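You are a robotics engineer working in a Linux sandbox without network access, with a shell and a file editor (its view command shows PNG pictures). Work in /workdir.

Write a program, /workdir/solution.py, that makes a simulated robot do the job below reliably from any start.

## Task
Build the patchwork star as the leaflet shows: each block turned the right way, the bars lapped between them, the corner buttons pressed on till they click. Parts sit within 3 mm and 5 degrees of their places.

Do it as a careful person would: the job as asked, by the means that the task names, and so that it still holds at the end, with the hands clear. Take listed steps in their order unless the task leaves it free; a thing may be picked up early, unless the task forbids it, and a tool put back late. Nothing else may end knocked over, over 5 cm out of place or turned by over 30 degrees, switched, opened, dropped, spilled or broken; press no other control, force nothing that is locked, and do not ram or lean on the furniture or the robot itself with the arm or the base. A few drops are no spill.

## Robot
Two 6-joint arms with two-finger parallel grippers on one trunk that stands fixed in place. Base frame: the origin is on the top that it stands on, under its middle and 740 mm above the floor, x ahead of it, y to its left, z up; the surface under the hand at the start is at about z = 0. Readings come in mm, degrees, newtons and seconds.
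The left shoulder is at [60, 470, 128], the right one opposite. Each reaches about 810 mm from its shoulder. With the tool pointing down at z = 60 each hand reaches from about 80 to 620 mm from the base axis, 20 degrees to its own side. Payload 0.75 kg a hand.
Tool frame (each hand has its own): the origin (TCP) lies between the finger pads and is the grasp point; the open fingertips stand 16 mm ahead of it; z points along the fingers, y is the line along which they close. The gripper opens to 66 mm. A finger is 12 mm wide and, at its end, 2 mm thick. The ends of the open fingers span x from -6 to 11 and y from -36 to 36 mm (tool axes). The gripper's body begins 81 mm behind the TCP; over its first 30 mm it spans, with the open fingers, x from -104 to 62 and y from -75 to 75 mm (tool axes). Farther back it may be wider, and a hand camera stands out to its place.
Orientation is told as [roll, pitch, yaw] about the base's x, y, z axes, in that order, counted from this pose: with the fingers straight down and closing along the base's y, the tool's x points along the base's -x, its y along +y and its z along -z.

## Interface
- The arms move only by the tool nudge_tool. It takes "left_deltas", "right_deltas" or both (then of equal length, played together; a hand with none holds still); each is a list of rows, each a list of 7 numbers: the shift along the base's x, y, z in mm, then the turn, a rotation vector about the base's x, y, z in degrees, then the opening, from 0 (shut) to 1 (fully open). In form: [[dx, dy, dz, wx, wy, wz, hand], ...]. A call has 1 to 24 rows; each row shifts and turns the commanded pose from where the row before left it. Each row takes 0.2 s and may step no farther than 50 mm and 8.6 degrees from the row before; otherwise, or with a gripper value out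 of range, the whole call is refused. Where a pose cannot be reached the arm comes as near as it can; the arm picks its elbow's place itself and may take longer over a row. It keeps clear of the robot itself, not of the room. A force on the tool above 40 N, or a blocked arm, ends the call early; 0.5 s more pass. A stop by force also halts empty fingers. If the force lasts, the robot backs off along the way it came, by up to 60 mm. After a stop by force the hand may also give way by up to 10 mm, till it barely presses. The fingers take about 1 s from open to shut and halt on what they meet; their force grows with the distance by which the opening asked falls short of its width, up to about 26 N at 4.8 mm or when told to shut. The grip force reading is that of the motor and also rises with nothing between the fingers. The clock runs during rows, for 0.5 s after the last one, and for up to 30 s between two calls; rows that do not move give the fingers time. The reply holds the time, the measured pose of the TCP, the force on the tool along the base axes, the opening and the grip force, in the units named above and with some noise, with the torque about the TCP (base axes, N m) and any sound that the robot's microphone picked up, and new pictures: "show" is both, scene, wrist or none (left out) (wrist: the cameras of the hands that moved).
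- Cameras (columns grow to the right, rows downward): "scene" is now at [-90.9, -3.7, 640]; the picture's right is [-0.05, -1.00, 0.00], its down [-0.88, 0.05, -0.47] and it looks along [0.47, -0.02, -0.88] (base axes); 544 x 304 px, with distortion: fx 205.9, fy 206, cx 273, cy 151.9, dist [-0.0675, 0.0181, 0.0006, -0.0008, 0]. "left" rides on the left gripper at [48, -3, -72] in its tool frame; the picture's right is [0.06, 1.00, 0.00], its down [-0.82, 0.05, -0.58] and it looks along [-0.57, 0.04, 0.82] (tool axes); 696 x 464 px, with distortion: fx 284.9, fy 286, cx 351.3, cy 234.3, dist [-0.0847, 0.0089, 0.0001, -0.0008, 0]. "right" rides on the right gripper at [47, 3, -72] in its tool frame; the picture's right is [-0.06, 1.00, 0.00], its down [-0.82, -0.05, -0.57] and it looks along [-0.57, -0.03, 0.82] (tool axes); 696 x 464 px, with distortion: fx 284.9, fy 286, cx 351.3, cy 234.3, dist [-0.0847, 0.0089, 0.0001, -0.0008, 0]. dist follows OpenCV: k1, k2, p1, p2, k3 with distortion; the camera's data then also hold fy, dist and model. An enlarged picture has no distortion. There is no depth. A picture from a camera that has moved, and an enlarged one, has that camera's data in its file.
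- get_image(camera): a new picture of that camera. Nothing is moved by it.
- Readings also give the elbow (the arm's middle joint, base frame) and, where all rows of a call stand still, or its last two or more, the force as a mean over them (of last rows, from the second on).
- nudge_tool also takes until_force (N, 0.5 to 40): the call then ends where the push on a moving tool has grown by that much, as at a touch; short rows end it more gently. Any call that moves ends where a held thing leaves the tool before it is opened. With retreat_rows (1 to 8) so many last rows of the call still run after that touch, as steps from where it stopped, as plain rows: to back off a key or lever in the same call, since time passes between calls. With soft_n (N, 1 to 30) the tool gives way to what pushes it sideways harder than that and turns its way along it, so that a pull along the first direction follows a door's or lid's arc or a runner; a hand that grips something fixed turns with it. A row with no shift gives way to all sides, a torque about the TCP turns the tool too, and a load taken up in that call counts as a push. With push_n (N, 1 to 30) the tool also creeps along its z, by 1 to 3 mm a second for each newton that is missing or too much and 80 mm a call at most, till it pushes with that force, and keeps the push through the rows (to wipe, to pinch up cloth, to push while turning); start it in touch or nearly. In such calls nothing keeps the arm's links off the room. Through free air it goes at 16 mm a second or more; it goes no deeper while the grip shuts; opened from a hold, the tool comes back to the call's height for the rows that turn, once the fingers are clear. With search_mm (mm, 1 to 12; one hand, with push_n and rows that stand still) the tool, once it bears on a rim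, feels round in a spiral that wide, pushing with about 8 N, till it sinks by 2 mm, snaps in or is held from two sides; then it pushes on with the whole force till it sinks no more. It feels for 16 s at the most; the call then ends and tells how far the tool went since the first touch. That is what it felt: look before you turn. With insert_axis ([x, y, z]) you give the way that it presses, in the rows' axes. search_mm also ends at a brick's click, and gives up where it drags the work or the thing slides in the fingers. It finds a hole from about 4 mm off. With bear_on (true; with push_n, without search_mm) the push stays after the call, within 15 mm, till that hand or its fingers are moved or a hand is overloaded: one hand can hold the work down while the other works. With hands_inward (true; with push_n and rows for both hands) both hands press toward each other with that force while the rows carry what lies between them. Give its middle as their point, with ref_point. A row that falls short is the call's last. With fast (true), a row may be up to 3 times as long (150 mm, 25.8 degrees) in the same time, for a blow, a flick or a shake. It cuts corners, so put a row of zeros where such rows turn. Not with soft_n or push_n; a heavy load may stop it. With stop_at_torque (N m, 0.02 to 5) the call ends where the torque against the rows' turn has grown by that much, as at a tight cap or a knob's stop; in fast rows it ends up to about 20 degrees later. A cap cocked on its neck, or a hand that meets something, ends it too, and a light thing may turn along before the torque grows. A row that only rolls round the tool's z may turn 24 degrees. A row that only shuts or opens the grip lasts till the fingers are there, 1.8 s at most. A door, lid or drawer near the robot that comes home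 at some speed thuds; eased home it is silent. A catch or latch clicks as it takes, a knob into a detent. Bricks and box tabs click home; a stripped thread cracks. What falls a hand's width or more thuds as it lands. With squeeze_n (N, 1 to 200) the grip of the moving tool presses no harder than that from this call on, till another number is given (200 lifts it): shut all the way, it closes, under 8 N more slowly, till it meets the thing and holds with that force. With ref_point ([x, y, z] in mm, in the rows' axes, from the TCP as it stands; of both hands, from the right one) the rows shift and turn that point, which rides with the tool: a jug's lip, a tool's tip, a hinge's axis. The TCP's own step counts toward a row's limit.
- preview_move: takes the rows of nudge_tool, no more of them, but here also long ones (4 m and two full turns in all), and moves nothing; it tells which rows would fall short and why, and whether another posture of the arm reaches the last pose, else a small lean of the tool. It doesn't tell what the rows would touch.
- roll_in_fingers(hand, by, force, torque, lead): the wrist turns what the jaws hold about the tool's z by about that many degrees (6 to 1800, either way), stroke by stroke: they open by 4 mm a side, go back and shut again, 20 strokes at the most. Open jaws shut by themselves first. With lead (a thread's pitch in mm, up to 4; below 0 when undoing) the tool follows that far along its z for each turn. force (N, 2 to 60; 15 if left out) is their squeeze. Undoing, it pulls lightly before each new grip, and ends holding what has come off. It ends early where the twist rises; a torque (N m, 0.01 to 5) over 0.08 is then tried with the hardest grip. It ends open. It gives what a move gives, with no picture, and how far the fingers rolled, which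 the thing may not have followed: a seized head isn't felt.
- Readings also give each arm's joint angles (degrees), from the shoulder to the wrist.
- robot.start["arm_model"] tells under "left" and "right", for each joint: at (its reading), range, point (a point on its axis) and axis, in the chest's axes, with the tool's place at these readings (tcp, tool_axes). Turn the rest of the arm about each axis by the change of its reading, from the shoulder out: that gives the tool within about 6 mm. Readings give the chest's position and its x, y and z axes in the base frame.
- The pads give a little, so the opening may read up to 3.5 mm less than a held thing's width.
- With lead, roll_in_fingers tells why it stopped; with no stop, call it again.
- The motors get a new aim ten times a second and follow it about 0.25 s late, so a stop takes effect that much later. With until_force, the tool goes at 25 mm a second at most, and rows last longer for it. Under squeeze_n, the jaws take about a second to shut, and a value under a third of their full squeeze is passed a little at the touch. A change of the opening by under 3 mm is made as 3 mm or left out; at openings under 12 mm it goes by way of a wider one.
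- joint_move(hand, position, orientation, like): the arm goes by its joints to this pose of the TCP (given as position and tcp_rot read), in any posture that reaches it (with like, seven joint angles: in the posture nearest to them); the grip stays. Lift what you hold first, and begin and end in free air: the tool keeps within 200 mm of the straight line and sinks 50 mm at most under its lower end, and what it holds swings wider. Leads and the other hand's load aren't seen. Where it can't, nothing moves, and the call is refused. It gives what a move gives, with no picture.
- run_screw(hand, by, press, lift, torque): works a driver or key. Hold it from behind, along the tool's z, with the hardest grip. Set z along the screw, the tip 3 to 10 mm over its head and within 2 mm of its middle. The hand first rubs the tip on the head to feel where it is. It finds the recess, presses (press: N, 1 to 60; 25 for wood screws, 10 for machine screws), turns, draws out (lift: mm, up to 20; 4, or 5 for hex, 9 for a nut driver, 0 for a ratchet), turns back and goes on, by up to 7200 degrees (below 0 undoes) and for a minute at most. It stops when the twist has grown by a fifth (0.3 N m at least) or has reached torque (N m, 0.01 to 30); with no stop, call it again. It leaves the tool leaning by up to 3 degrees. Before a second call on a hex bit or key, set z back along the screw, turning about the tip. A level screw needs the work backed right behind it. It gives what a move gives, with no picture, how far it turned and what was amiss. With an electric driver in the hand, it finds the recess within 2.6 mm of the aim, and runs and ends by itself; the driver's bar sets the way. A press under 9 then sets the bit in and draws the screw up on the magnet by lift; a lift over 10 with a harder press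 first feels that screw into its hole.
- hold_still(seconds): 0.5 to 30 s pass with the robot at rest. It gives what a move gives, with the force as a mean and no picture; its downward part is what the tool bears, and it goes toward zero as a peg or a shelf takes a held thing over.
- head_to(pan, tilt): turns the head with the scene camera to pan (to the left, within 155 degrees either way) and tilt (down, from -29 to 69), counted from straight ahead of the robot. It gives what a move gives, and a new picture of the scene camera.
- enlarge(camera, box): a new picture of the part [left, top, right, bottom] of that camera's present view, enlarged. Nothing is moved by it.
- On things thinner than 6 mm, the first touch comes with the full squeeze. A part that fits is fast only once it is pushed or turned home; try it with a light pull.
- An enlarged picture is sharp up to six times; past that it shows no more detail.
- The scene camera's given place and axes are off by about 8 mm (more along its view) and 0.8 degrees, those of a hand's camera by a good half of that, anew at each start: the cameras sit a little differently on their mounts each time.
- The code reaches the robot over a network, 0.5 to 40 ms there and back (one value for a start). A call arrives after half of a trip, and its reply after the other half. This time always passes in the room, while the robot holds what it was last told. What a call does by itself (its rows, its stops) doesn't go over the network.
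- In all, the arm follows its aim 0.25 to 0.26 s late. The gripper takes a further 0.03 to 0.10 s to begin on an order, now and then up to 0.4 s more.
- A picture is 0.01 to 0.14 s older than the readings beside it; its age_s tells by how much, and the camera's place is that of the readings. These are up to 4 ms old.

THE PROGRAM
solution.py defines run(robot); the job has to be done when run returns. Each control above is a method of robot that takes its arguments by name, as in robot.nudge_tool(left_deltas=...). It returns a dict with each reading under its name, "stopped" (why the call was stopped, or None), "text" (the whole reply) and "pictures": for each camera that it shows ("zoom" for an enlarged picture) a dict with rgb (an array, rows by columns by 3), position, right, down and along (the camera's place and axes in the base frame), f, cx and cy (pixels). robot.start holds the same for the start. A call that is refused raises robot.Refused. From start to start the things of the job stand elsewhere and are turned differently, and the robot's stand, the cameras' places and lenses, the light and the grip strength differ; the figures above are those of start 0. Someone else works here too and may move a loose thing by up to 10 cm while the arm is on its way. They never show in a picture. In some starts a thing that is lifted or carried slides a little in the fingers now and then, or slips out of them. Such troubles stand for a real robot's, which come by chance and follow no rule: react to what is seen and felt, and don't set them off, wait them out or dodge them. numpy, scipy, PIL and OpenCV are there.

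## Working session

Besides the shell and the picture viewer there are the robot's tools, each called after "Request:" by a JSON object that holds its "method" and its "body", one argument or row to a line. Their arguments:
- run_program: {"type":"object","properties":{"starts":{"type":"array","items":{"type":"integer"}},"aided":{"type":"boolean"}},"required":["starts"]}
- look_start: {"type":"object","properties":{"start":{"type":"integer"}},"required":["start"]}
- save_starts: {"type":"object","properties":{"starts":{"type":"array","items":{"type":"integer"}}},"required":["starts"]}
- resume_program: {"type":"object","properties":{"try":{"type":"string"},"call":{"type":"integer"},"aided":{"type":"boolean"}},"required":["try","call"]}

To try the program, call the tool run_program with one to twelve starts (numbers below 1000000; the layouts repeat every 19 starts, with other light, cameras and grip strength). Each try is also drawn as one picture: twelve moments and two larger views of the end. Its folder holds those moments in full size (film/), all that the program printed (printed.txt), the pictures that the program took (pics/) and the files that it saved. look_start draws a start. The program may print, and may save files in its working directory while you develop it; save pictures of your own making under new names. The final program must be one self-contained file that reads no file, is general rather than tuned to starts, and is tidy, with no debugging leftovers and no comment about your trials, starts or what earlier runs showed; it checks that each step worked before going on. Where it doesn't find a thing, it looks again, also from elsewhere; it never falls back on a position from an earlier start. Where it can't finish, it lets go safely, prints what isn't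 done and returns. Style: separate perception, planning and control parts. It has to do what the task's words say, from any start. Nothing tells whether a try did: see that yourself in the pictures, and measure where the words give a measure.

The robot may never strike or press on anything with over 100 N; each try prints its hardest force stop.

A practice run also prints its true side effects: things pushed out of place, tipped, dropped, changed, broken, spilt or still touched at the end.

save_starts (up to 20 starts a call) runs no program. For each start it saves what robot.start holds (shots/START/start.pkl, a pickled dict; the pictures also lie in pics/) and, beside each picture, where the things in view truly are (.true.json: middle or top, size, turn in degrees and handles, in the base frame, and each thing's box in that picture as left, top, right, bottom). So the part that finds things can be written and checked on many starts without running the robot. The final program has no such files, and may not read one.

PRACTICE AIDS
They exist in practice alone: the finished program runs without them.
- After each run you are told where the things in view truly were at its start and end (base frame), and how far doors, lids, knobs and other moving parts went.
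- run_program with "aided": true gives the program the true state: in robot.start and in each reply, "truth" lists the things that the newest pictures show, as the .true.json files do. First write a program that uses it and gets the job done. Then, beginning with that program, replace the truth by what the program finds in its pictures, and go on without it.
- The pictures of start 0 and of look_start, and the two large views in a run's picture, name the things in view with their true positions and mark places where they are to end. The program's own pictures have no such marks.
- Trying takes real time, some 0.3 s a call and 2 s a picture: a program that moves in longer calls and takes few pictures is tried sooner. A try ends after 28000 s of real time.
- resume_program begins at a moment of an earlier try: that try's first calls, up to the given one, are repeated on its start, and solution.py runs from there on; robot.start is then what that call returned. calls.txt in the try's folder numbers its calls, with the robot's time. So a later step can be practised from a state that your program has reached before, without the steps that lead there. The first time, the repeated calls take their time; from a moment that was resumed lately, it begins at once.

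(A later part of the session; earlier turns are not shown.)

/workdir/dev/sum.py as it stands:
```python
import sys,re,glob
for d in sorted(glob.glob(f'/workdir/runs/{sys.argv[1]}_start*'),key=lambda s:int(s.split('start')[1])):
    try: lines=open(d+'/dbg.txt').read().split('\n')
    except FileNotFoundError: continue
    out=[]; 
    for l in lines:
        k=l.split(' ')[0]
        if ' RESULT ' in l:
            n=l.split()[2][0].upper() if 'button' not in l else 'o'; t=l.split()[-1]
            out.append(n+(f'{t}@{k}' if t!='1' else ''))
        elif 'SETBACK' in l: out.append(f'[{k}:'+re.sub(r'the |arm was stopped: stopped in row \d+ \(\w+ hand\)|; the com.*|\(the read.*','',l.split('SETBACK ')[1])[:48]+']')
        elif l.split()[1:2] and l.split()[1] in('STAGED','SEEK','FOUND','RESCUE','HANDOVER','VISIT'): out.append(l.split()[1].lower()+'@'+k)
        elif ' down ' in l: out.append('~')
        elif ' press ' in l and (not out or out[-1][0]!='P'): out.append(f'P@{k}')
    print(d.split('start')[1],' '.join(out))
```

Request:
{"method": "run_program", "body": {
  "starts": [241,242,243,244,245,246,247,248,249,250,251,252],
  "aided": true
}}

```text
start 241: the program ran to its end; ended at 1372 s after 888 calls; force stops 0; side effects: none; picture: runs/028_start241/film.png
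truly, at the start (base frame, mm): patchwork board middle [406.0, 19.0, 25.0], turned -83.0 degrees; patchwork block middle [218.0, 199.0, 9.0], turned -75.0 degrees; patchwork block middle [381.0, 289.0, 9.0], turned -6.0 degrees; patchwork block middle [510.0, 369.0, 9.0], turned -97.0 degrees; patchwork block middle [194.0, 353.0, 9.0], turned -6.0 degrees; patchwork block middle [516.0, 215.0, 9.0], turned -170.0 degrees; patchwork block middle [279.0, 317.0, 9.0], turned -105.0 degrees; patchwork block middle [336.0, 201.0, 9.0], turned -179.0 degrees; patchwork block middle [400.0, 406.0, 9.0], turned -100.0 degrees; patchwork block middle [489.0, 294.0, 9.0], turned -4.0 degrees; light bar middle [299.0, -159.0, 14.0], turned -2.0 degrees; light bar middle [400.0, -215.0, 14.0], turned -6.0 degrees; light bar middle [381.0, -268.0, 14.0], turned -3.0 degrees; dark bar middle [383.0, -310.0, 14.0], turned -2.0 degrees; dark bar middle [342.0, -358.0, 14.0], turned -5.0 degrees; dark bar middle [338.0, -426.0, 14.0], turned 0.0 degrees
truly, at the end (base frame, mm): patchwork board middle [405.0, 17.0, 25.0], turned -83.0 degrees; patchwork block middle [405.0, 17.0, 21.0], turned 7.0 degrees; patchwork block middle [396.0, 88.0, 21.0], turned 7.0 degrees; patchwork block middle [414.0, -53.0, 21.0], turned -173.0 degrees; patchwork block middle [335.0, 9.0, 21.0], turned 97.0 degrees; patchwork block middle [475.0, 26.0, 21.0], turned -83.0 degrees; patchwork block middle [484.0, -45.0, 21.0], turned 7.0 degrees; patchwork block middle [343.0, -62.0, 21.0], turned -83.0 degrees; patchwork block middle [326.0, 79.0, 21.0], turned -173.0 degrees; patchwork block middle [467.0, 96.0, 21.0], turned 97.0 degrees; light bar middle [440.0, 22.0, 26.0], turned 97.0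 degrees; light bar middle [299.0, 5.0, 26.0], turned 97.0 degrees; light bar middle [370.0, 13.0, 26.0], turned -83.0 degrees; dark bar middle [400.0, 52.0, 26.0], turned -173.0 degrees; dark bar middle [392.0, 124.0, 26.0], turned -173.0 degrees; dark bar middle [409.0, -18.0, 26.0], turned -173.0 degrees
Setback: staged drop.
Setback: staged drop.
Setback: staged drop.
The star is finished.
real time 2051

start 242: the program ran to its end; ended at 1581 s after 1047 calls; force stops 0; side effects: none; picture: runs/028_start242/film.png
truly, at the start (base frame, mm): patchwork board middle [389.0, 17.0, 25.0], turned -171.0 degrees; patchwork block middle [291.0, 213.0, 9.0], turned -85.0 degrees; patchwork block middle [385.0, 282.0, 9.0], turned 2.0 degrees; patchwork block middle [509.0, 389.0, 9.0], turned -93.0 degrees; patchwork block middle [208.0, 375.0, 9.0], turned -15.0 degrees; patchwork block middle [461.0, 206.0, 9.0], turned -170.0 degrees; patchwork block middle [185.0, 277.0, 9.0], turned -80.0 degrees; patchwork block middle [385.0, 201.0, 9.0], turned -176.0 degrees; patchwork block middle [380.0, 399.0, 9.0], turned -106.0 degrees; patchwork block middle [490.0, 307.0, 9.0], turned -9.0 degrees; light bar middle [395.0, -173.0, 14.0], turned 2.0 degrees; light bar middle [379.0, -213.0, 14.0], turned 2.0 degrees; light bar middle [371.0, -262.0, 14.0], turned -6.0 degrees; dark bar middle [381.0, -313.0, 14.0], turned -2.0 degrees; dark bar middle [380.0, -354.0, 14.0], turned 0.0 degrees; dark bar middle [351.0, -409.0, 14.0], turned 176.0 degrees
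truly, at the end (base frame, mm): patchwork board middle [389.0, 17.0, 25.0], turned -171.0 degrees; patchwork block middle [388.0, 17.0, 21.0], turned 9.0 degrees; patchwork block middle [377.0, 87.0, 21.0], turned 9.0 degrees; patchwork block middle [400.0, -53.0, 21.0], turned -171.0 degrees; patchwork block middle [318.0, 6.0, 21.0], turned 99.0 degrees; patchwork block middle [459.0, 28.0, 21.0], turned -81.0 degrees; patchwork block middle [330.0, -64.0, 21.0], turned -81.0 degrees; patchwork block middle [307.0, 76.0, 21.0], turned -171.0 degrees; patchwork block middle [447.0, 98.0, 21.0], turned 99.0 degrees; patchwork block middle [470.0, -42.0, 21.0], turned 9.0 degrees; light bar middle [383.0, 52.0, 26.0], turned 9.0 degrees; light bar middle [371.0, 122.0, 26.0], turned 9.0 degrees; light bar middle [394.0, -18.0, 26.0], turned -171.0 degrees; dark bar middle [493.0, 34.0, 26.0], turned 99.0 degrees; dark bar middle [424.0, 22.0, 26.0], turned 99.0 degrees; dark bar middle [283.0, 0.0, 26.0], turned 99.0 degrees
Setback: the left arm was stopped: stopped in row 16 (left hand): the held thing left the tool; the commanded pose is now the measured one.
Setback: the left arm was stopped: stopped in row 9 (left hand): the held thing left the tool; the commanded pose is now the measured one.
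Setback: the red block is not where it was.
Setback: staged drop.
Setback: staged drop.
Setback: staged drop.
The star is finished.
real time 2290

start 243: the program ran to its end; ended at 1283 s after 885 calls; force stops 0; side effects: none; picture: runs/028_start243/film.png
truly, at the start (base frame, mm): patchwork board middle [344.0, 51.0, 25.0], turned -80.0 degrees; patchwork block middle [241.0, 262.0, 9.0], turned -83.0 degrees; patchwork block middle [334.0, 355.0, 9.0], turned 6.0 degrees; patchwork block middle [415.0, 473.0, 9.0], turned -86.0 degrees; patchwork block middle [140.0, 347.0, 9.0], turned -136.0 degrees; patchwork block middle [442.0, 257.0, 9.0], turned 173.0 degrees; patchwork block middle [251.0, 375.0, 9.0], turned -82.0 degrees; patchwork block middle [335.0, 268.0, 9.0], turned -167.0 degrees; patchwork block middle [262.0, 454.0, 9.0], turned -74.0 degrees; patchwork block middle [447.0, 371.0, 9.0], turned 0.0 degrees; light bar middle [339.0, -123.0, 14.0], turned 2.0 degrees; light bar middle [348.0, -172.0, 14.0], turned 1.0 degrees; light bar middle [310.0, -225.0, 14.0], turned 1.0 degrees; dark bar middle [300.0, -263.0, 14.0], turned -2.0 degrees; dark bar middle [330.0, -304.0, 14.0], turned 0.0 degrees; dark bar middle [260.0, -351.0, 14.0], turned 0.0 degrees
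truly, at the end (base frame, mm): patchwork board middle [344.0, 52.0, 25.0], turned -81.0 degrees; patchwork block middle [344.0, 51.0, 21.0], turned -171.0 degrees; patchwork block middle [333.0, 122.0, 21.0], turned 9.0 degrees; patchwork block middle [274.0, 40.0, 21.0], turned 100.0 degrees; patchwork block middle [356.0, -19.0, 21.0], turned -171.0 degrees; patchwork block middle [415.0, 63.0, 21.0], turned -81.0 degrees; patchwork block middle [426.0, -7.0, 21.0], turned 9.0 degrees; patchwork block middle [262.0, 110.0, 21.0], turned -171.0 degrees; patchwork block middle [286.0, -30.0, 21.0], turned -81.0 degrees; patchwork block middle [403.0, 133.0, 21.0], turned 100.0 degrees; light bar middle [309.0, 45.0, 26.0], turned 99.0 degrees; light bar middle [239.0, 34.0, 26.0], turned 99.0 degrees; light bar middle [379.0, 57.0, 26.0], turned 99.0 degrees; dark bar middle [326.0, 157.0, 26.0], turned -171.0 degrees; dark bar middle [338.0, 87.0, 26.0], turned 10.0 degrees; dark bar middle [362.0, -54.0, 26.0], turned -171.0 degrees
Setback: staged drop.
Setback: staged drop.
Setback: staged drop.
The star is finished.
real time 1960

start 244: the program ran to its end; ended at 1420 s after 963 calls; force stops 0; side effects: none; picture: runs/028_start244/film.png
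truly, at the start (base frame, mm): patchwork board middle [378.0, -103.0, 25.0], turned -95.0 degrees; patchwork block middle [258.0, 107.0, 9.0], turned -131.0 degrees; patchwork block middle [397.0, 186.0, 9.0], turned -8.0 degrees; patchwork block middle [475.0, 315.0, 9.0], turned -80.0 degrees; patchwork block middle [213.0, 245.0, 9.0], turned 18.0 degrees; patchwork block middle [489.0, 106.0, 9.0], turned -176.0 degrees; patchwork block middle [306.0, 242.0, 9.0], turned -77.0 degrees; patchwork block middle [414.0, 99.0, 9.0], turned 173.0 degrees; patchwork block middle [389.0, 328.0, 9.0], turned -87.0 degrees; patchwork block middle [494.0, 226.0, 9.0], turned -6.0 degrees; light bar middle [311.0, -275.0, 14.0], turned 5.0 degrees; light bar middle [380.0, -316.0, 14.0], turned 0.0 degrees; light bar middle [292.0, -367.0, 14.0], turned 2.0 degrees; dark bar middle [383.0, -410.0, 14.0], turned -4.0 degrees; dark bar middle [406.0, -467.0, 14.0], turned -4.0 degrees; dark bar middle [437.0, -532.0, 14.0], turned 3.0 degrees
truly, at the end (base frame, mm): patchwork board middle [378.0, -104.0, 25.0], turned -95.0 degrees; patchwork block middle [378.0, -103.0, 21.0], turned 175.0 degrees; patchwork block middle [384.0, -33.0, 21.0], turned -5.0 degrees; patchwork block middle [307.0, -97.0, 21.0], turned 85.0 degrees; patchwork block middle [372.0, -174.0, 21.0], turned 175.0 degrees; patchwork block middle [449.0, -109.0, 21.0], turned -95.0 degrees; patchwork block middle [313.0, -27.0, 21.0], turned 175.0 degrees; patchwork block middle [443.0, -181.0, 21.0], turned -5.0 degrees; patchwork block middle [301.0, -168.0, 21.0], turned -95.0 degrees; patchwork block middle [455.0, -39.0, 21.0], turned 85.0 degrees; light bar middle [343.0, -100.0, 26.0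], turned 85.0 degrees; light bar middle [272.0, -94.0, 26.0], turned 85.0 degrees; light bar middle [413.0, -106.0, 26.0], turned -95.0 degrees; dark bar middle [369.0, -210.0, 26.0], turned -5.0 degrees; dark bar middle [375.0, -138.0, 26.0], turned 175.0 degrees; dark bar middle [381.0, -68.0, 26.0], turned 175.0 degrees
Setback: staged drop.
Setback: staged drop.
Setback: staged drop.
The star is finished.
real time 2129

start 245: the program ran to its end; ended at 1264 s after 843 calls; force stops 0; side effects: none; picture: runs/028_start245/film.png
truly, at the start (base frame, mm): patchwork board middle [401.0, 45.0, 25.0], turned -91.0 degrees; patchwork block middle [216.0, 241.0, 9.0], turned -100.0 degrees; patchwork block middle [401.0, 351.0, 9.0], turned 7.0 degrees; patchwork block middle [498.0, 463.0, 9.0], turned 76.0 degrees; patchwork block middle [282.0, 438.0, 9.0], turned -35.0 degrees; patchwork block middle [482.0, 220.0, 9.0], turned -166.0 degrees; patchwork block middle [204.0, 343.0, 9.0], turned -120.0 degrees; patchwork block middle [361.0, 270.0, 9.0], turned -162.0 degrees; patchwork block middle [365.0, 469.0, 9.0], turned -93.0 degrees; patchwork block middle [500.0, 347.0, 9.0], turned -4.0 degrees; light bar middle [343.0, -119.0, 14.0], turned -1.0 degrees; light bar middle [367.0, -168.0, 14.0], turned -4.0 degrees; light bar middle [376.0, -213.0, 14.0], turned 1.0 degrees; dark bar middle [397.0, -264.0, 14.0], turned 1.0 degrees; dark bar middle [358.0, -308.0, 14.0], turned 2.0 degrees; dark bar middle [386.0, -353.0, 14.0], turned 2.0 degrees
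truly, at the end (base frame, mm): patchwork board middle [401.0, 45.0, 25.0], turned -91.0 degrees; patchwork block middle [401.0, 45.0, 21.0], turned 89.0 degrees; patchwork block middle [330.0, 46.0, 21.0], turned 89.0 degrees; patchwork block middle [402.0, 116.0, 21.0], turned -1.0 degrees; patchwork block middle [399.0, -26.0, 21.0], turned 179.0 degrees; patchwork block middle [472.0, 44.0, 21.0], turned -91.0 degrees; patchwork block middle [473.0, 115.0, 21.0], turned 89.0 degrees; patchwork block middle [331.0, 117.0, 21.0], turned 179.0 degrees; patchwork block middle [329.0, -25.0, 21.0], turned -91.0 degrees; patchwork block middle [471.0, -28.0, 21.0], turned -1.0 degrees; light bar middle [294.0, 47.0, 26.0], turned 89.0 degrees; light bar middle [436.0, 44.0, 26.0], turned 89.0 degrees; light bar middle [365.0, 45.0, 26.0], turned -91.0 degrees; dark bar middle [401.0, 80.0, 26.0], turned 179.0 degrees; dark bar middle [401.0, 9.0, 26.0], turned 179.0 degrees; dark bar middle [402.0, 152.0, 26.0], turned 179.0 degrees
Setback: staged drop.
Setback: staged drop.
Setback: staged drop.
The star is finished.
real time 1934

start 246: the program ran to its end; ended at 1617 s after 1018 calls; force stops 0; side effects: none; picture: runs/028_start246/film.png
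truly, at the start (base frame, mm): patchwork board middle [392.0, -77.0, 25.0], turned -96.0 degrees; patchwork block middle [316.0, 109.0, 9.0], turned -90.0 degrees; patchwork block middle [390.0, 198.0, 9.0], turned -9.0 degrees; patchwork block middle [480.0, 333.0, 9.0], turned -87.0 degrees; patchwork block middle [257.0, 322.0, 9.0], turned -20.0 degrees; patchwork block middle [482.0, 121.0, 9.0], turned 178.0 degrees; patchwork block middle [213.0, 171.0, 9.0], turned -70.0 degrees; patchwork block middle [398.0, 121.0, 9.0], turned 173.0 degrees; patchwork block middle [301.0, 233.0, 9.0], turned -76.0 degrees; patchwork block middle [487.0, 231.0, 9.0], turned 13.0 degrees; light bar middle [390.0, -260.0, 14.0], turned -3.0 degrees; light bar middle [381.0, -312.0, 14.0], turned 2.0 degrees; light bar middle [390.0, -370.0, 14.0], turned -2.0 degrees; dark bar middle [393.0, -408.0, 14.0], turned 0.0 degrees; dark bar middle [392.0, -455.0, 14.0], turned 6.0 degrees; dark bar middle [381.0, -536.0, 14.0], turned -175.0 degrees
truly, at the end (base frame, mm): patchwork board middle [342.0, -107.0, 25.0], turned -96.0 degrees; patchwork block middle [342.0, -107.0, 21.0], turned 174.0 degrees; patchwork block middle [349.0, -36.0, 21.0], turned -6.0 degrees; patchwork block middle [271.0, -99.0, 21.0], turned 84.0 degrees; patchwork block middle [334.0, -178.0, 21.0], turned 174.0 degrees; patchwork block middle [412.0, -115.0, 21.0], turned -96.0 degrees; patchwork block middle [263.0, -170.0, 21.0], turned -96.0 degrees; patchwork block middle [420.0, -44.0, 21.0], turned 84.0 degrees; patchwork block middle [279.0, -29.0, 21.0], turned 174.0 degrees; patchwork block middle [405.0, -185.0, 21.0], turned -6.0 degrees; light bar middle [306.0, -103.0, 26.0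], turned 84.0 degrees; light bar middle [235.0, -96.0, 26.0], turned -96.0 degrees; light bar middle [377.0, -111.0, 26.0], turned 84.0 degrees; dark bar middle [330.0, -213.0, 26.0], turned -6.0 degrees; dark bar middle [354.0, -1.0, 26.0], turned 174.0 degrees; dark bar middle [345.0, -72.0, 26.0], turned -6.0 degrees
Setback: the board is not where it was.
Setback: the left arm was stopped: stopped in row 1 (left hand): the held thing left the tool; the commanded pose is now the measured one.
Setback: staged drop.
Setback: staged drop.
Setback: staged drop.
The star is finished.
real time 2304

start 247: the program ran to its end; ended at 1374 s after 878 calls; force stops 0; side effects: none; picture: runs/028_start247/film.png
truly, at the start (base frame, mm): patchwork board middle [385.0, -10.0, 25.0], turned -87.0 degrees; patchwork block middle [260.0, 187.0, 9.0], turned -130.0 degrees; patchwork block middle [399.0, 284.0, 9.0], turned -114.0 degrees; patchwork block middle [471.0, 419.0, 9.0], turned 131.0 degrees; patchwork block middle [183.0, 337.0, 9.0], turned -31.0 degrees; patchwork block middle [467.0, 180.0, 9.0], turned 177.0 degrees; patchwork block middle [309.0, 284.0, 9.0], turned -122.0 degrees; patchwork block middle [370.0, 194.0, 9.0], turned 164.0 degrees; patchwork block middle [346.0, 406.0, 9.0], turned -121.0 degrees; patchwork block middle [485.0, 265.0, 9.0], turned -19.0 degrees; light bar middle [319.0, -166.0, 14.0], turned 0.0 degrees; light bar middle [347.0, -210.0, 14.0], turned 1.0 degrees; light bar middle [326.0, -254.0, 14.0], turned -3.0 degrees; dark bar middle [367.0, -312.0, 14.0], turned -1.0 degrees; dark bar middle [453.0, -360.0, 14.0], turned 1.0 degrees; dark bar middle [338.0, -423.0, 14.0], turned 0.0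 degrees
truly, at the end (base frame, mm): patchwork board middle [385.0, -10.0, 25.0], turned -87.0 degrees; patchwork block middle [385.0, -10.0, 21.0], turned 93.0 degrees; patchwork block middle [388.0, -81.0, 21.0], turned -177.0 degrees; patchwork block middle [382.0, 60.0, 21.0], turned 3.0 degrees; patchwork block middle [314.0, -14.0, 21.0], turned 93.0 degrees; patchwork block middle [456.0, -7.0, 21.0], turned -87.0 degrees; patchwork block middle [311.0, 58.0, 21.0], turned -177.0 degrees; patchwork block middle [317.0, -85.0, 21.0], turned -87.0 degrees; patchwork block middle [452.0, 64.0, 21.0], turned 93.0 degrees; patchwork block middle [459.0, -78.0, 21.0], turned 3.0 degrees; light bar middle [278.0, -15.0, 26.0], turned 93.0 degrees; light bar middle [421.0, -9.0, 26.0], turned -87.0 degrees; light bar middle [350.0, -12.0, 26.0], turned -87.0 degrees; dark bar middle [390.0, -117.0, 26.0], turned -177.0 degrees; dark bar middle [384.0, 25.0, 26.0], turned -177.0 degrees; dark bar middle [387.0, -46.0, 26.0], turned -177.0 degrees
Setback: staged drop.
Setback: the red block is not where it was.
Setback: staged drop.
Setback: staged drop.
The star is finished.
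real time 2094

start 248: the program ran to its end; ended at 1374 s after 937 calls; force stops 0; side effects: none; picture: runs/028_start248/film.png
truly, at the start (base frame, mm): patchwork board middle [345.0, 0.0, 25.0], turned -89.0 degrees; patchwork block middle [169.0, 199.0, 9.0], turned -73.0 degrees; patchwork block middle [332.0, 317.0, 9.0], turned -16.0 degrees; patchwork block middle [434.0, 421.0, 9.0], turned -78.0 degrees; patchwork block middle [228.0, 407.0, 9.0], turned 12.0 degrees; patchwork block middle [432.0, 175.0, 9.0], turned -179.0 degrees; patchwork block middle [178.0, 305.0, 9.0], turned -80.0 degrees; patchwork block middle [339.0, 219.0, 9.0], turned 35.0 degrees; patchwork block middle [307.0, 418.0, 9.0], turned -101.0 degrees; patchwork block middle [434.0, 315.0, 9.0], turned -4.0 degrees; light bar middle [283.0, -173.0, 14.0], turned 3.0 degrees; light bar middle [279.0, -223.0, 14.0], turned 0.0 degrees; light bar middle [315.0, -266.0, 14.0], turned -4.0 degrees; dark bar middle [301.0, -318.0, 14.0], turned 0.0 degrees; dark bar middle [230.0, -365.0, 14.0], turned -2.0 degrees; dark bar middle [321.0, -405.0, 14.0], turned 1.0 degrees
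truly, at the end (base frame, mm): patchwork board middle [345.0, 1.0, 25.0], turned -89.0 degrees; patchwork block middle [345.0, 0.0, 21.0], turned -179.0 degrees; patchwork block middle [274.0, -1.0, 21.0], turned 91.0 degrees; patchwork block middle [344.0, 71.0, 21.0], turned 1.0 degrees; patchwork block middle [346.0, -71.0, 21.0], turned -179.0 degrees; patchwork block middle [416.0, 1.0, 21.0], turned -89.0 degrees; patchwork block middle [417.0, -69.0, 21.0], turned 1.0 degrees; patchwork block middle [273.0, 70.0, 21.0], turned -179.0 degrees; patchwork block middle [415.0, 72.0, 21.0], turned 91.0 degrees; patchwork block middle [275.0, -71.0, 21.0], turned -89.0 degrees; light bar middle [238.0, -1.0, 26.0], turned 91.0 degrees; light bar middle [380.0, 1.0, 26.0], turned -89.0 degrees; light bar middle [309.0, 0.0, 26.0], turned -89.0 degrees; dark bar middle [345.0, -35.0, 26.0], turned -179.0 degrees; dark bar middle [344.0, 36.0, 26.0], turned 1.0 degrees; dark bar middle [343.0, 107.0, 26.0], turned -179.0 degrees
Setback: staged drop.
Setback: staged drop.
Setback: staged drop.
The star is finished.
real time 2126

start 249: the program ran to its end; ended at 1356 s after 905 calls; force stops 0; side effects: none; picture: runs/028_start249/film.png
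truly, at the start (base frame, mm): patchwork board middle [385.0, -11.0, 25.0], turned -89.0 degrees; patchwork block middle [286.0, 191.0, 9.0], turned -72.0 degrees; patchwork block middle [404.0, 282.0, 9.0], turned 5.0 degrees; patchwork block middle [488.0, 379.0, 9.0], turned -89.0 degrees; patchwork block middle [193.0, 305.0, 9.0], turned 5.0 degrees; patchwork block middle [501.0, 184.0, 9.0], turned -169.0 degrees; patchwork block middle [297.0, 313.0, 9.0], turned -78.0 degrees; patchwork block middle [423.0, 205.0, 9.0], turned -178.0 degrees; patchwork block middle [334.0, 411.0, 9.0], turned -100.0 degrees; patchwork block middle [500.0, 291.0, 9.0], turned -6.0 degrees; light bar middle [352.0, -173.0, 14.0], turned -3.0 degrees; light bar middle [392.0, -229.0, 14.0], turned 0.0 degrees; light bar middle [376.0, -269.0, 14.0], turned 3.0 degrees; dark bar middle [390.0, -314.0, 14.0], turned 0.0 degrees; dark bar middle [380.0, -354.0, 14.0], turned 0.0 degrees; dark bar middle [332.0, -399.0, 14.0], turned -1.0 degrees
truly, at the end (base frame, mm): patchwork board middle [384.0, -10.0, 25.0], turned -89.0 degrees; patchwork block middle [384.0, -11.0, 21.0], turned 1.0 degrees; patchwork block middle [385.0, -81.0, 21.0], turned -179.0 degrees; patchwork block middle [383.0, 61.0, 21.0], turned 1.0 degrees; patchwork block middle [313.0, -12.0, 21.0], turned 91.0 degrees; patchwork block middle [455.0, -9.0, 21.0], turned -89.0 degrees; patchwork block middle [312.0, 59.0, 21.0], turned -179.0 degrees; patchwork block middle [314.0, -83.0, 21.0], turned -89.0 degrees; patchwork block middle [453.0, 62.0, 21.0], turned 91.0 degrees; patchwork block middle [456.0, -80.0, 21.0], turned 1.0 degrees; light bar middle [277.0, -13.0, 26.0], turned 91.0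 degrees; light bar middle [419.0, -10.0, 26.0], turned -89.0 degrees; light bar middle [348.0, -11.0, 26.0], turned -89.0 degrees; dark bar middle [382.0, 96.0, 26.0], turned -179.0 degrees; dark bar middle [383.0, 25.0, 26.0], turned -179.0 degrees; dark bar middle [385.0, -46.0, 26.0], turned -179.0 degrees
Setback: staged drop.
Setback: staged drop.
Setback: staged drop.
The star is finished.
real time 1997

start 250: the program ran to its end; ended at 2235 s after 1347 calls; force stops 0; side effects: none; picture: runs/028_start250/film.png
truly, at the start (base frame, mm): patchwork board middle [392.0, -104.0, 25.0], turned 175.0 degrees; patchwork block middle [245.0, 98.0, 9.0], turned -100.0 degrees; patchwork block middle [382.0, 190.0, 9.0], turned 3.0 degrees; patchwork block middle [499.0, 312.0, 9.0], turned 136.0 degrees; patchwork block middle [256.0, 302.0, 9.0], turned 16.0 degrees; patchwork block middle [481.0, 106.0, 9.0], turned -164.0 degrees; patchwork block middle [270.0, 206.0, 9.0], turned -121.0 degrees; patchwork block middle [387.0, 80.0, 9.0], turned 159.0 degrees; patchwork block middle [382.0, 330.0, 9.0], turned -57.0 degrees; patchwork block middle [453.0, 185.0, 9.0], turned 2.0 degrees; light bar middle [376.0, -260.0, 14.0], turned -1.0 degrees; light bar middle [370.0, -305.0, 14.0], turned -2.0 degrees; light bar middle [367.0, -361.0, 14.0], turned -7.0 degrees; dark bar middle [363.0, -416.0, 14.0], turned -2.0 degrees; dark bar middle [363.0, -465.0, 14.0], turned -1.0 degrees; dark bar middle [356.0, -521.0, 14.0], turned -7.0 degrees
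truly, at the end (base frame, mm): patchwork board middle [392.0, -104.0, 25.0], turned 175.0 degrees; patchwork block middle [392.0, -104.0, 21.0], turned -95.0 degrees; patchwork block middle [462.0, -110.0, 21.0], turned -95.0 degrees; patchwork block middle [321.0, -98.0, 21.0], turned 85.0 degrees; patchwork block middle [385.0, -174.0, 21.0], turned 175.0 degrees; patchwork block middle [398.0, -33.0, 21.0], turned -5.0 degrees; patchwork block middle [315.0, -168.0, 21.0], turned -95.0 degrees; patchwork block middle [456.0, -181.0, 21.0], turned -5.0 degrees; patchwork block middle [327.0, -27.0, 21.0], turned 175.0 degrees; patchwork block middle [469.0, -39.0, 21.0], turned 85.0 degrees; light bar middle [401.0, 3.0, 26.0], turned 175.0 degrees; light bar middle [395.0, -68.0, 26.0], turned 175.0 degrees; light bar middle [388.0, -139.0, 26.0], turned 175.0 degrees; dark bar middle [356.0, -100.0, 26.0], turned 85.0 degrees; dark bar middle [427.0, -106.0, 26.0], turned -95.0 degrees; dark bar middle [286.0, -94.0, 26.0], turned 85.0 degrees
Setback: staged drop.
Setback: the yellow block is not where it was.
Setback: staged drop.
Setback: staged drop.
Not in place: button, button.
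real time 3024

start 251: the program ran to its end; ended at 1561 s after 1031 calls; force stops 0; side effects: none; picture: runs/028_start251/film.png
truly, at the start (base frame, mm): patchwork board middle [325.0, 29.0, 25.0], turned -90.0 degrees; patchwork block middle [259.0, 220.0, 9.0], turned -94.0 degrees; patchwork block middle [343.0, 296.0, 9.0], turned 11.0 degrees; patchwork block middle [413.0, 395.0, 9.0], turned -93.0 degrees; patchwork block middle [143.0, 316.0, 9.0], turned -2.0 degrees; patchwork block middle [418.0, 203.0, 9.0], turned 176.0 degrees; patchwork block middle [242.0, 328.0, 9.0], turned -83.0 degrees; patchwork block middle [337.0, 201.0, 9.0], turned 178.0 degrees; patchwork block middle [327.0, 434.0, 9.0], turned 27.0 degrees; patchwork block middle [425.0, 292.0, 9.0], turned -1.0 degrees; light bar middle [304.0, -161.0, 14.0], turned 2.0 degrees; light bar middle [318.0, -224.0, 14.0], turned -3.0 degrees; light bar middle [330.0, -262.0, 14.0], turned 0.0 degrees; dark bar middle [316.0, -305.0, 14.0], turned -4.0 degrees; dark bar middle [337.0, -359.0, 14.0], turned -3.0 degrees; dark bar middle [330.0, -400.0, 14.0], turned 0.0 degrees
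truly, at the end (base frame, mm): patchwork board middle [325.0, 29.0, 25.0], turned -90.0 degrees; patchwork block middle [325.0, 29.0, 21.0], turned 180.0 degrees; patchwork block middle [254.0, 30.0, 21.0], turned 90.0 degrees; patchwork block middle [325.0, 100.0, 21.0], turned 0.0 degrees; patchwork block middle [324.0, -42.0, 21.0], turned 180.0 degrees; patchwork block middle [396.0, 29.0, 21.0], turned -90.0 degrees; patchwork block middle [396.0, 100.0, 21.0], turned 90.0 degrees; patchwork block middle [254.0, 101.0, 21.0], turned 180.0 degrees; patchwork block middle [253.0, -42.0, 21.0], turned -90.0 degrees; patchwork block middle [396.0, -42.0, 21.0], turned 0.0 degrees; light bar middle [218.0, 30.0, 26.0], turned 90.0 degrees; light bar middle [289.0, 30.0, 26.0], turned 90.0 degrees; light bar middle [360.0, 29.0, 26.0], turned 90.0 degrees; dark bar middle [324.0, -78.0, 26.0], turned 180.0 degrees; dark bar middle [324.0, 65.0, 26.0], turned 180.0 degrees; dark bar middle [325.0, 136.0, 26.0], turned 0.0 degrees
Setback: staged drop.
Setback: staged drop.
Setback: the right arm was stopped: stopped in row 6 (right hand): the held thing left the tool; the commanded pose is now the measured one.
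Setback: staged drop.
Setback: the right arm was stopped: stopped in row 9 (right hand): the held thing left the tool; the commanded pose is now the measured one.
The star is finished.
real time 2312

start 252: the program ran to its end; ended at 1318 s after 892 calls; force stops 0; side effects: none; picture: runs/028_start252/film.png
truly, at the start (base frame, mm): patchwork board middle [397.0, 124.0, 25.0], turned -93.0 degrees; patchwork block middle [204.0, 254.0, 9.0], turned -22.0 degrees; patchwork block middle [400.0, 385.0, 9.0], turned -2.0 degrees; patchwork block middle [496.0, 525.0, 9.0], turned -117.0 degrees; patchwork block middle [208.0, 408.0, 9.0], turned 14.0 degrees; patchwork block middle [468.0, 308.0, 9.0], turned -175.0 degrees; patchwork block middle [314.0, 386.0, 9.0], turned -101.0 degrees; patchwork block middle [367.0, 304.0, 9.0], turned 174.0 degrees; patchwork block middle [316.0, 476.0, 9.0], turned -54.0 degrees; patchwork block middle [488.0, 389.0, 9.0], turned 5.0 degrees; light bar middle [356.0, -73.0, 14.0], turned -2.0 degrees; light bar middle [374.0, -116.0, 14.0], turned -3.0 degrees; light bar middle [362.0, -158.0, 14.0], turned 1.0 degrees; dark bar middle [346.0, -207.0, 14.0], turned 3.0 degrees; dark bar middle [370.0, -258.0, 14.0], turned -1.0 degrees; dark bar middle [380.0, -300.0, 14.0], turned 0.0 degrees
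truly, at the end (base frame, mm): patchwork board middle [398.0, 124.0, 25.0], turned -93.0 degrees; patchwork block middle [398.0, 125.0, 21.0], turned 177.0 degrees; patchwork block middle [327.0, 128.0, 21.0], turned 87.0 degrees; patchwork block middle [395.0, 53.0, 21.0], turned 177.0 degrees; patchwork block middle [469.0, 121.0, 21.0], turned -93.0 degrees; patchwork block middle [401.0, 196.0, 21.0], turned -3.0 degrees; patchwork block middle [331.0, 199.0, 21.0], turned 177.0 degrees; patchwork block middle [324.0, 57.0, 21.0], turned -93.0 degrees; patchwork block middle [472.0, 192.0, 21.0], turned 87.0 degrees; patchwork block middle [466.0, 50.0, 21.0], turned -3.0 degrees; light bar middle [433.0, 123.0, 26.0], turned -93.0 degrees; light bar middle [362.0, 126.0, 26.0], turned 87.0 degrees; light bar middle [291.0, 130.0, 26.0], turned -93.0 degrees; dark bar middle [393.0, 18.0, 26.0], turned 177.0 degrees; dark bar middle [403.0, 231.0, 26.0], turned -3.0 degrees; dark bar middle [400.0, 160.0, 26.0], turned -3.0 degrees
Setback: staged drop.
Setback: staged drop.
Setback: staged drop.
The star is finished.
real time 1948
```

```bash
cd /workdir && python3 dev/sum.py 028 | cut -c1-900; echo; grep -E "MOVE|STAGED|SEEK|FOUND|RESCUE|PUT|SURVEY|gripped|down |SETBACK|VISIT|hover" runs/028_start250/dbg.txt | awk '$1>780' | cut -c1-150 | head -90
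```

```text
241 T R R T Y T ~ R R ~ T staged@317 [319:staged drop] seek@338 found@342 L L ~ staged@421 [423:staged drop] seek@442 found@446 rescue@446 handover@456 ~ L D staged@565 [567:staged drop] seek@586 found@591 rescue@591 ~ D D ~ D o o o o
242 [65:left : held thing left tool] seek@85 found@90 rescue@90 ~ [128:left : held thing left tool] seek@147 found@152 T R T [231:red block is not where it was] seek@250 found@254 R Y T staged@342 [344:staged drop] seek@363 found@368 R ~ R ~ T L ~ L ~ L staged@628 [630:staged drop] seek@649 found@654 rescue@654 ~ D staged@758 [760:staged drop] seek@779 found@783 D ~ D ~ D o o o o
243 T R staged@116 [118:staged drop] seek@137 found@141 R T Y R T staged@292 [294:staged drop] seek@313 found@318 staged@333 [335:staged drop] seek@355 found@359 rescue@359 ~ R T L L ~ L D D ~ D3@712 ~ D o o o o
244 Y T R ~ T ~ R staged@223 [225:staged drop] seek@244 found@248 ~ R ~ staged@322 [324:staged drop] seek@343 found@348 rescue@348 ~ staged@388 [390:staged drop] seek@409 found@413 rescue@413 ~ T ~ R ~ T L L L D D4@770 D D o o o o
245 T R R T Y staged@180 [182:staged drop] seek@201 found@206 T R R staged@289 [291:staged drop] seek@310 found@315 ~ T L4@409 L ~ L staged@506 [508:staged drop] seek@527 found@532 rescue@532 handover@544 ~ D D D ~ D o o o o
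246 [69:board is not where it was] ~ Y T [146:left : held thing left tool] seek@165 found@170 R ~ T ~ R ~ R ~ T ~ R ~ T staged@461 [463:staged drop] seek@482 found@488 rescue@488 handover@501 ~ L L L staged@623 [625:staged drop] seek@644 found@650 rescue@650 handover@658 ~ D staged@737 [739:staged drop] seek@759 found@764 rescue@764 ~ D D D o o o o
247 T staged@97 [99:staged drop] seek@118 found@123 rescue@123 ~ [156:red block is not where it was] seek@176 found@180 R R R T Y ~ T staged@346 [348:staged drop] seek@367 found@372 ~ T R L L staged@496 [498:staged drop] seek@517 found@521 rescue@521 ~ L D D D ~ D o o o o
248 T R R T staged@177 [179:staged drop] seek@198 found@203 rescue@203 ~ Y T R ~ R ~ T L L L staged@507 [509:staged drop] seek@528 found@532 rescue@532 ~ D D staged@646 [648:staged drop] seek@667 found@672 D ~ D3@800 o o o o
249 T R R T Y staged@184 [186:staged drop] seek@205 found@209 staged@220 [222:staged drop] seek@241 found@245 T ~ R ~ staged@351 [353:staged drop] seek@373 found@377 rescue@377 ~ T ~ R L L L D D D ~ D P@764 o o o o
250 T staged@93 [95:staged drop] seek@114 found@118 rescue@118 ~ [154:yellow block is not where it was] seek@174 found@178 T Y ~ T ~ R staged@315 [317:staged drop] seek@336 found@340 rescue@340 ~ R ~ R ~ R ~ T L L L D D D D o o staged@794 [796:staged drop] seek@815 found@819 rescue@819 ~ seek@861 found@867 rescue@867 ~ seek@906 found@910 rescue@910 ~ seek@949 found@954 rescue@954 ~ seek@994 found@998 rescue@998 ~ seek@1039 found@1044 rescue@1044 ~ seek@1084 found@1088 rescue@1088 ~ seek@1132 found@1138 rescue@1138 ~ seek@1180 found@1184 rescue@1184 ~ seek@1225 found@1230 rescue@1230 ~ seek@1274 found@1278 rescue@1278 ~ seek@1319 found@1323 rescue@1323 ~
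251 T staged@96 [98:staged drop] seek@117 found@122 rescue@122 ~ R R T Y T R R ~ T L L staged@428 [430:staged drop] seek@449 found@454 rescue@454 ~ [492:right : held thing left tool] seek@511 found@515 rescue@515 handover@525 ~ staged@572 [574:staged drop] seek@593 found@598 rescue@598 handover@608 ~ L D D ~ D [831:right : held thing left tool] seek@850 found@854 ~ D o o o o
252 T R R Y T T R staged@246 [248:staged drop] seek@267 found@273 R T ~ L ~ L ~ L D ~ D ~ D staged@627 [629:staged drop] seek@648 found@652 staged@662 [664:staged drop] seek@683 found@689 rescue@689 handover@698 ~ D o o o o

784 MOVE right button [188.81 -25.95] [ 106.5 -106.5] lean 12 reach 538
786 hover 0.82 0.96 [ 0.22 -0.63 -1.14  0.02  0.02  0.  ]
789 hover 0.87 0.92 [ 0.07  0.38  0.94 -0.01 -0.01  0.  ]
791 gripped 22.7 [ 0.4 -0.8  3.4]
794 STAGED button [240.77 -21.39 101.9 ] 0.71 -31
796 SETBACK staged drop
815 SEEK button [256.25 -56.17] 50.0
819 FOUND True [260.67 -57.25   5.35] 175
819 SURVEY 2 2
819 RESCUE right button [260.67 -57.25   5.35] cost 54.55 room 7.0 pad [ 0.  -0.   3.5] dir [0. 0. 1.]
822 hover 0.91 0.96 [-0.5   1.55  3.45  1.26 -0.61 -0.  ]
824 hover 0.86 0.0 [-0.01 -0.73 -2.49  0.43  0.36  0.  ]
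827 gripped 22.3 [-1.2  0.1  6.2]
834 PUT 139 (array([190., -30.,  14.]), 180, np.float64(29.84021732306969))
839 down [ 0.29  0.28  1.26  0.04  0.06 -0.16] [-1.2 -0.6  4.6]
861 SEEK button [188.05 -29.04] 50.0
867 FOUND True [189.38 -29.5    5.68] 176
867 SURVEY 2 2
867 RESCUE right button [189.38 -29.5    5.68] cost 47.46 room 14.0 pad [ 0.  -0.   3.5] dir [-0.17  0.    0.98]
869 hover 0.96 0.92 [ 0.34  0.09  2.58  0.1  -0.18  0.  ]
871 hover 0.93 0.87 [ 0.34  0.39 -0.87 -0.02 -0.64 -0.  ]
873 gripped 22.3 [ 0.1 -2.9  7.8]
880 PUT 140 (array([160.,   0.,  14.]), 180, np.float64(29.918178443697414))
884 down [-1.2   0.66 -2.36 -0.05 -0.46  0.04] [-1.4 -4.5  9.1]
906 SEEK button [158.09   0.5 ] 50.0
910 FOUND True [159.09   0.86   4.35] 177
910 SURVEY 2 2
910 RESCUE left button [159.09   0.86   4.35] cost 49.62 room 14.0 pad [ 0.  -0.   3.5] dir [0. 0. 1.]
912 hover 0.96 0.96 [ 0.74 -0.59  0.92  0.06 -0.75  0.  ]
914 hover 0.94 0.91 [-0.12 -0.19 -1.02  0.22 -0.54  0.  ]
916 gripped 22.7 [0.4 0.8 5.2]
923 PUT 74 (array([190.,  90.,  14.]), 180, np.float64(30.29844543941251))
927 down [-0.43 -0.58  1.48 -0.15 -0.06  0.06] [-0.5  1.9  7. ]
949 SEEK button [187.08  89.82] 50.0
954 FOUND True [189.07  90.38   5.6 ] 175
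954 SURVEY 2 2
954 RESCUE left button [189.07  90.38   5.6 ] cost 47.4 room 14.0 pad [ 0.  -0.   3.5] dir [-0.17  0.    0.98]
957 hover 0.96 0.92 [ 0.65 -0.61  2.93 -0.   -0.41  0.  ]
959 hover 0.94 0.92 [-0.08 -0.09 -1.93 -0.04 -1.63  0.  ]
961 gripped 22.7 [ 0.4 -1.   3.6]
968 PUT 88 (array([190., -30.,  14.]), 180, np.float64(29.968480898683506))
972 down [ 0.26  1.15  1.59 -0.08  0.06 -0.22] [ 0.7 -0.6  1. ]
994 SEEK button [189.32 -31.48] 50.0
998 FOUND True [190.59 -32.21   5.5 ] 174
998 SURVEY 2 2
998 RESCUE right button [190.59 -32.21   5.5 ] cost 49.22 room 14.0 pad [ 0.  -0.   3.5] dir [-0.34  0.    0.94]
1000 hover 0.98 1.0 [ 0.16 -0.18  3.24  0.   -0.08  0.  ]
1002 hover 0.88 0.96 [ 0.25 -0.01 -0.75  0.01 -0.06  0.  ]
1006 gripped 22.3 [-0.5 -0.4 11.9]
1013 PUT 150 (array([190., -30.,  14.]), 180, np.float64(29.86520094761153))
1017 down [-0.73  0.69  2.28 -0.14 -0.07 -0.29] [-0.3 -0.7  2.8]
1039 SEEK button [187.87 -30.74] 50.0
1044 FOUND True [188.84 -31.21   5.52] 176
1044 SURVEY 2 2
1044 RESCUE right button [188.84 -31.21   5.52] cost 50.14 room 14.0 pad [ 0.  -0.   3.5] dir [-0.17  0.    0.98]
1047 hover 0.96 0.92 [ 0.62  0.08  2.73  0.1  -0.37  0.  ]
1049 hover 0.93 0.91 [ 0.03 -0.28 -1.13 -0.1  -0.58 -0.  ]
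1051 gripped 22.3 [-0.3 -1.8 10.9]
1058 PUT 151 (array([190., -30.,  14.]), 180, np.float64(29.823497880335847))
1062 down [ 0.16  0.65  1.78 -0.11 -0.34  0.17] [0.1 0.5 1.7]
1084 SEEK button [186.31 -27.8 ] 50.0
1088 FOUND True [187.29 -28.18   5.31] 177
1088 SURVEY 2 2
1088 RESCUE right button [187.29 -28.18   5.31] cost 50.38 room 14.0 pad [ 0.  -0.   3.5] dir [0. 0. 1.]
1090 hover 0.9 0.96 [ 0.08  0.35  1.37  0.16 -0.6  -0.  ]
1092 hover 0.9 0.82 [ 0.76 -0.12 -1.7   0.08 -1.84  0.  ]
1094 gripped 23.0 [1.  0.7 8.1]
1106 PUT 118 (array([160., -30.,  14.]), 180, np.float64(29.979978777017767))
1110 down [-0.49  0.01  0.77  0.03 -0.02  0.19] [-0.6 -1.6  7. ]
1132 SEEK button [159.15 -28.74] 50.0
1138 FOUND True [159.97 -29.38   5.52] 175
1138 SURVEY 2 2
1138 RESCUE left button [159.97 -29.38   5.52] cost 49.8 room 14.0 pad [ 0.  -0.   3.5] dir [-0.34  0.    0.94]
1142 hover 0.97 1.0 [ 0.46 -1.53  2.34 -0.16 -0.03 -0.38]
1145 hover 0.93 0.92 [-0.13 -0.03  0.12 -0.14 -0.18 -0.  ]
1147 gripped 22.3 [-0.5  2.5  4.5]
1154 PUT 67 (array([220.,  90.,  14.]), 180, np.float64(30.30763212816147))
1158 down [-0.15  0.29  1.27 -0.02 -0.12 -0.27] [0.  0.6 5.4]
1180 SEEK button [216.95  91.45] 50.0
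1184 FOUND True [219.6   91.92   4.86] 176
1184 SURVEY 2 2
1184 RESCUE left button [219.6   91.92   4.86] cost 51.02 room 14.0 pad [ 0.  -0.   3.5] dir [0. 0. 1.]
1186 hover 0.96 0.92 [ 0.34 -0.6   1.28  0.06 -0.97  0.  ]
1188 hover 0.94 0.95 [-0.09  0.01 -1.12 -0.1  -0.91  0.  ]
1190 gripped 22.3 [-0.5 -0.3  5.1]
1197 PUT 98 (array([190., -30.,  14.]), 180, np.float64(30.00734898953392))
1202 down [ 1.3  -0.39  1.96  0.03 -0.14  0.4 ] [ 0.1 -0.1  4.7]
1225 SEEK button [187.44 -30.59] 50.0
1230 FOUND True [188.48 -30.76   5.55] 177
1230 SURVEY 2 2
```

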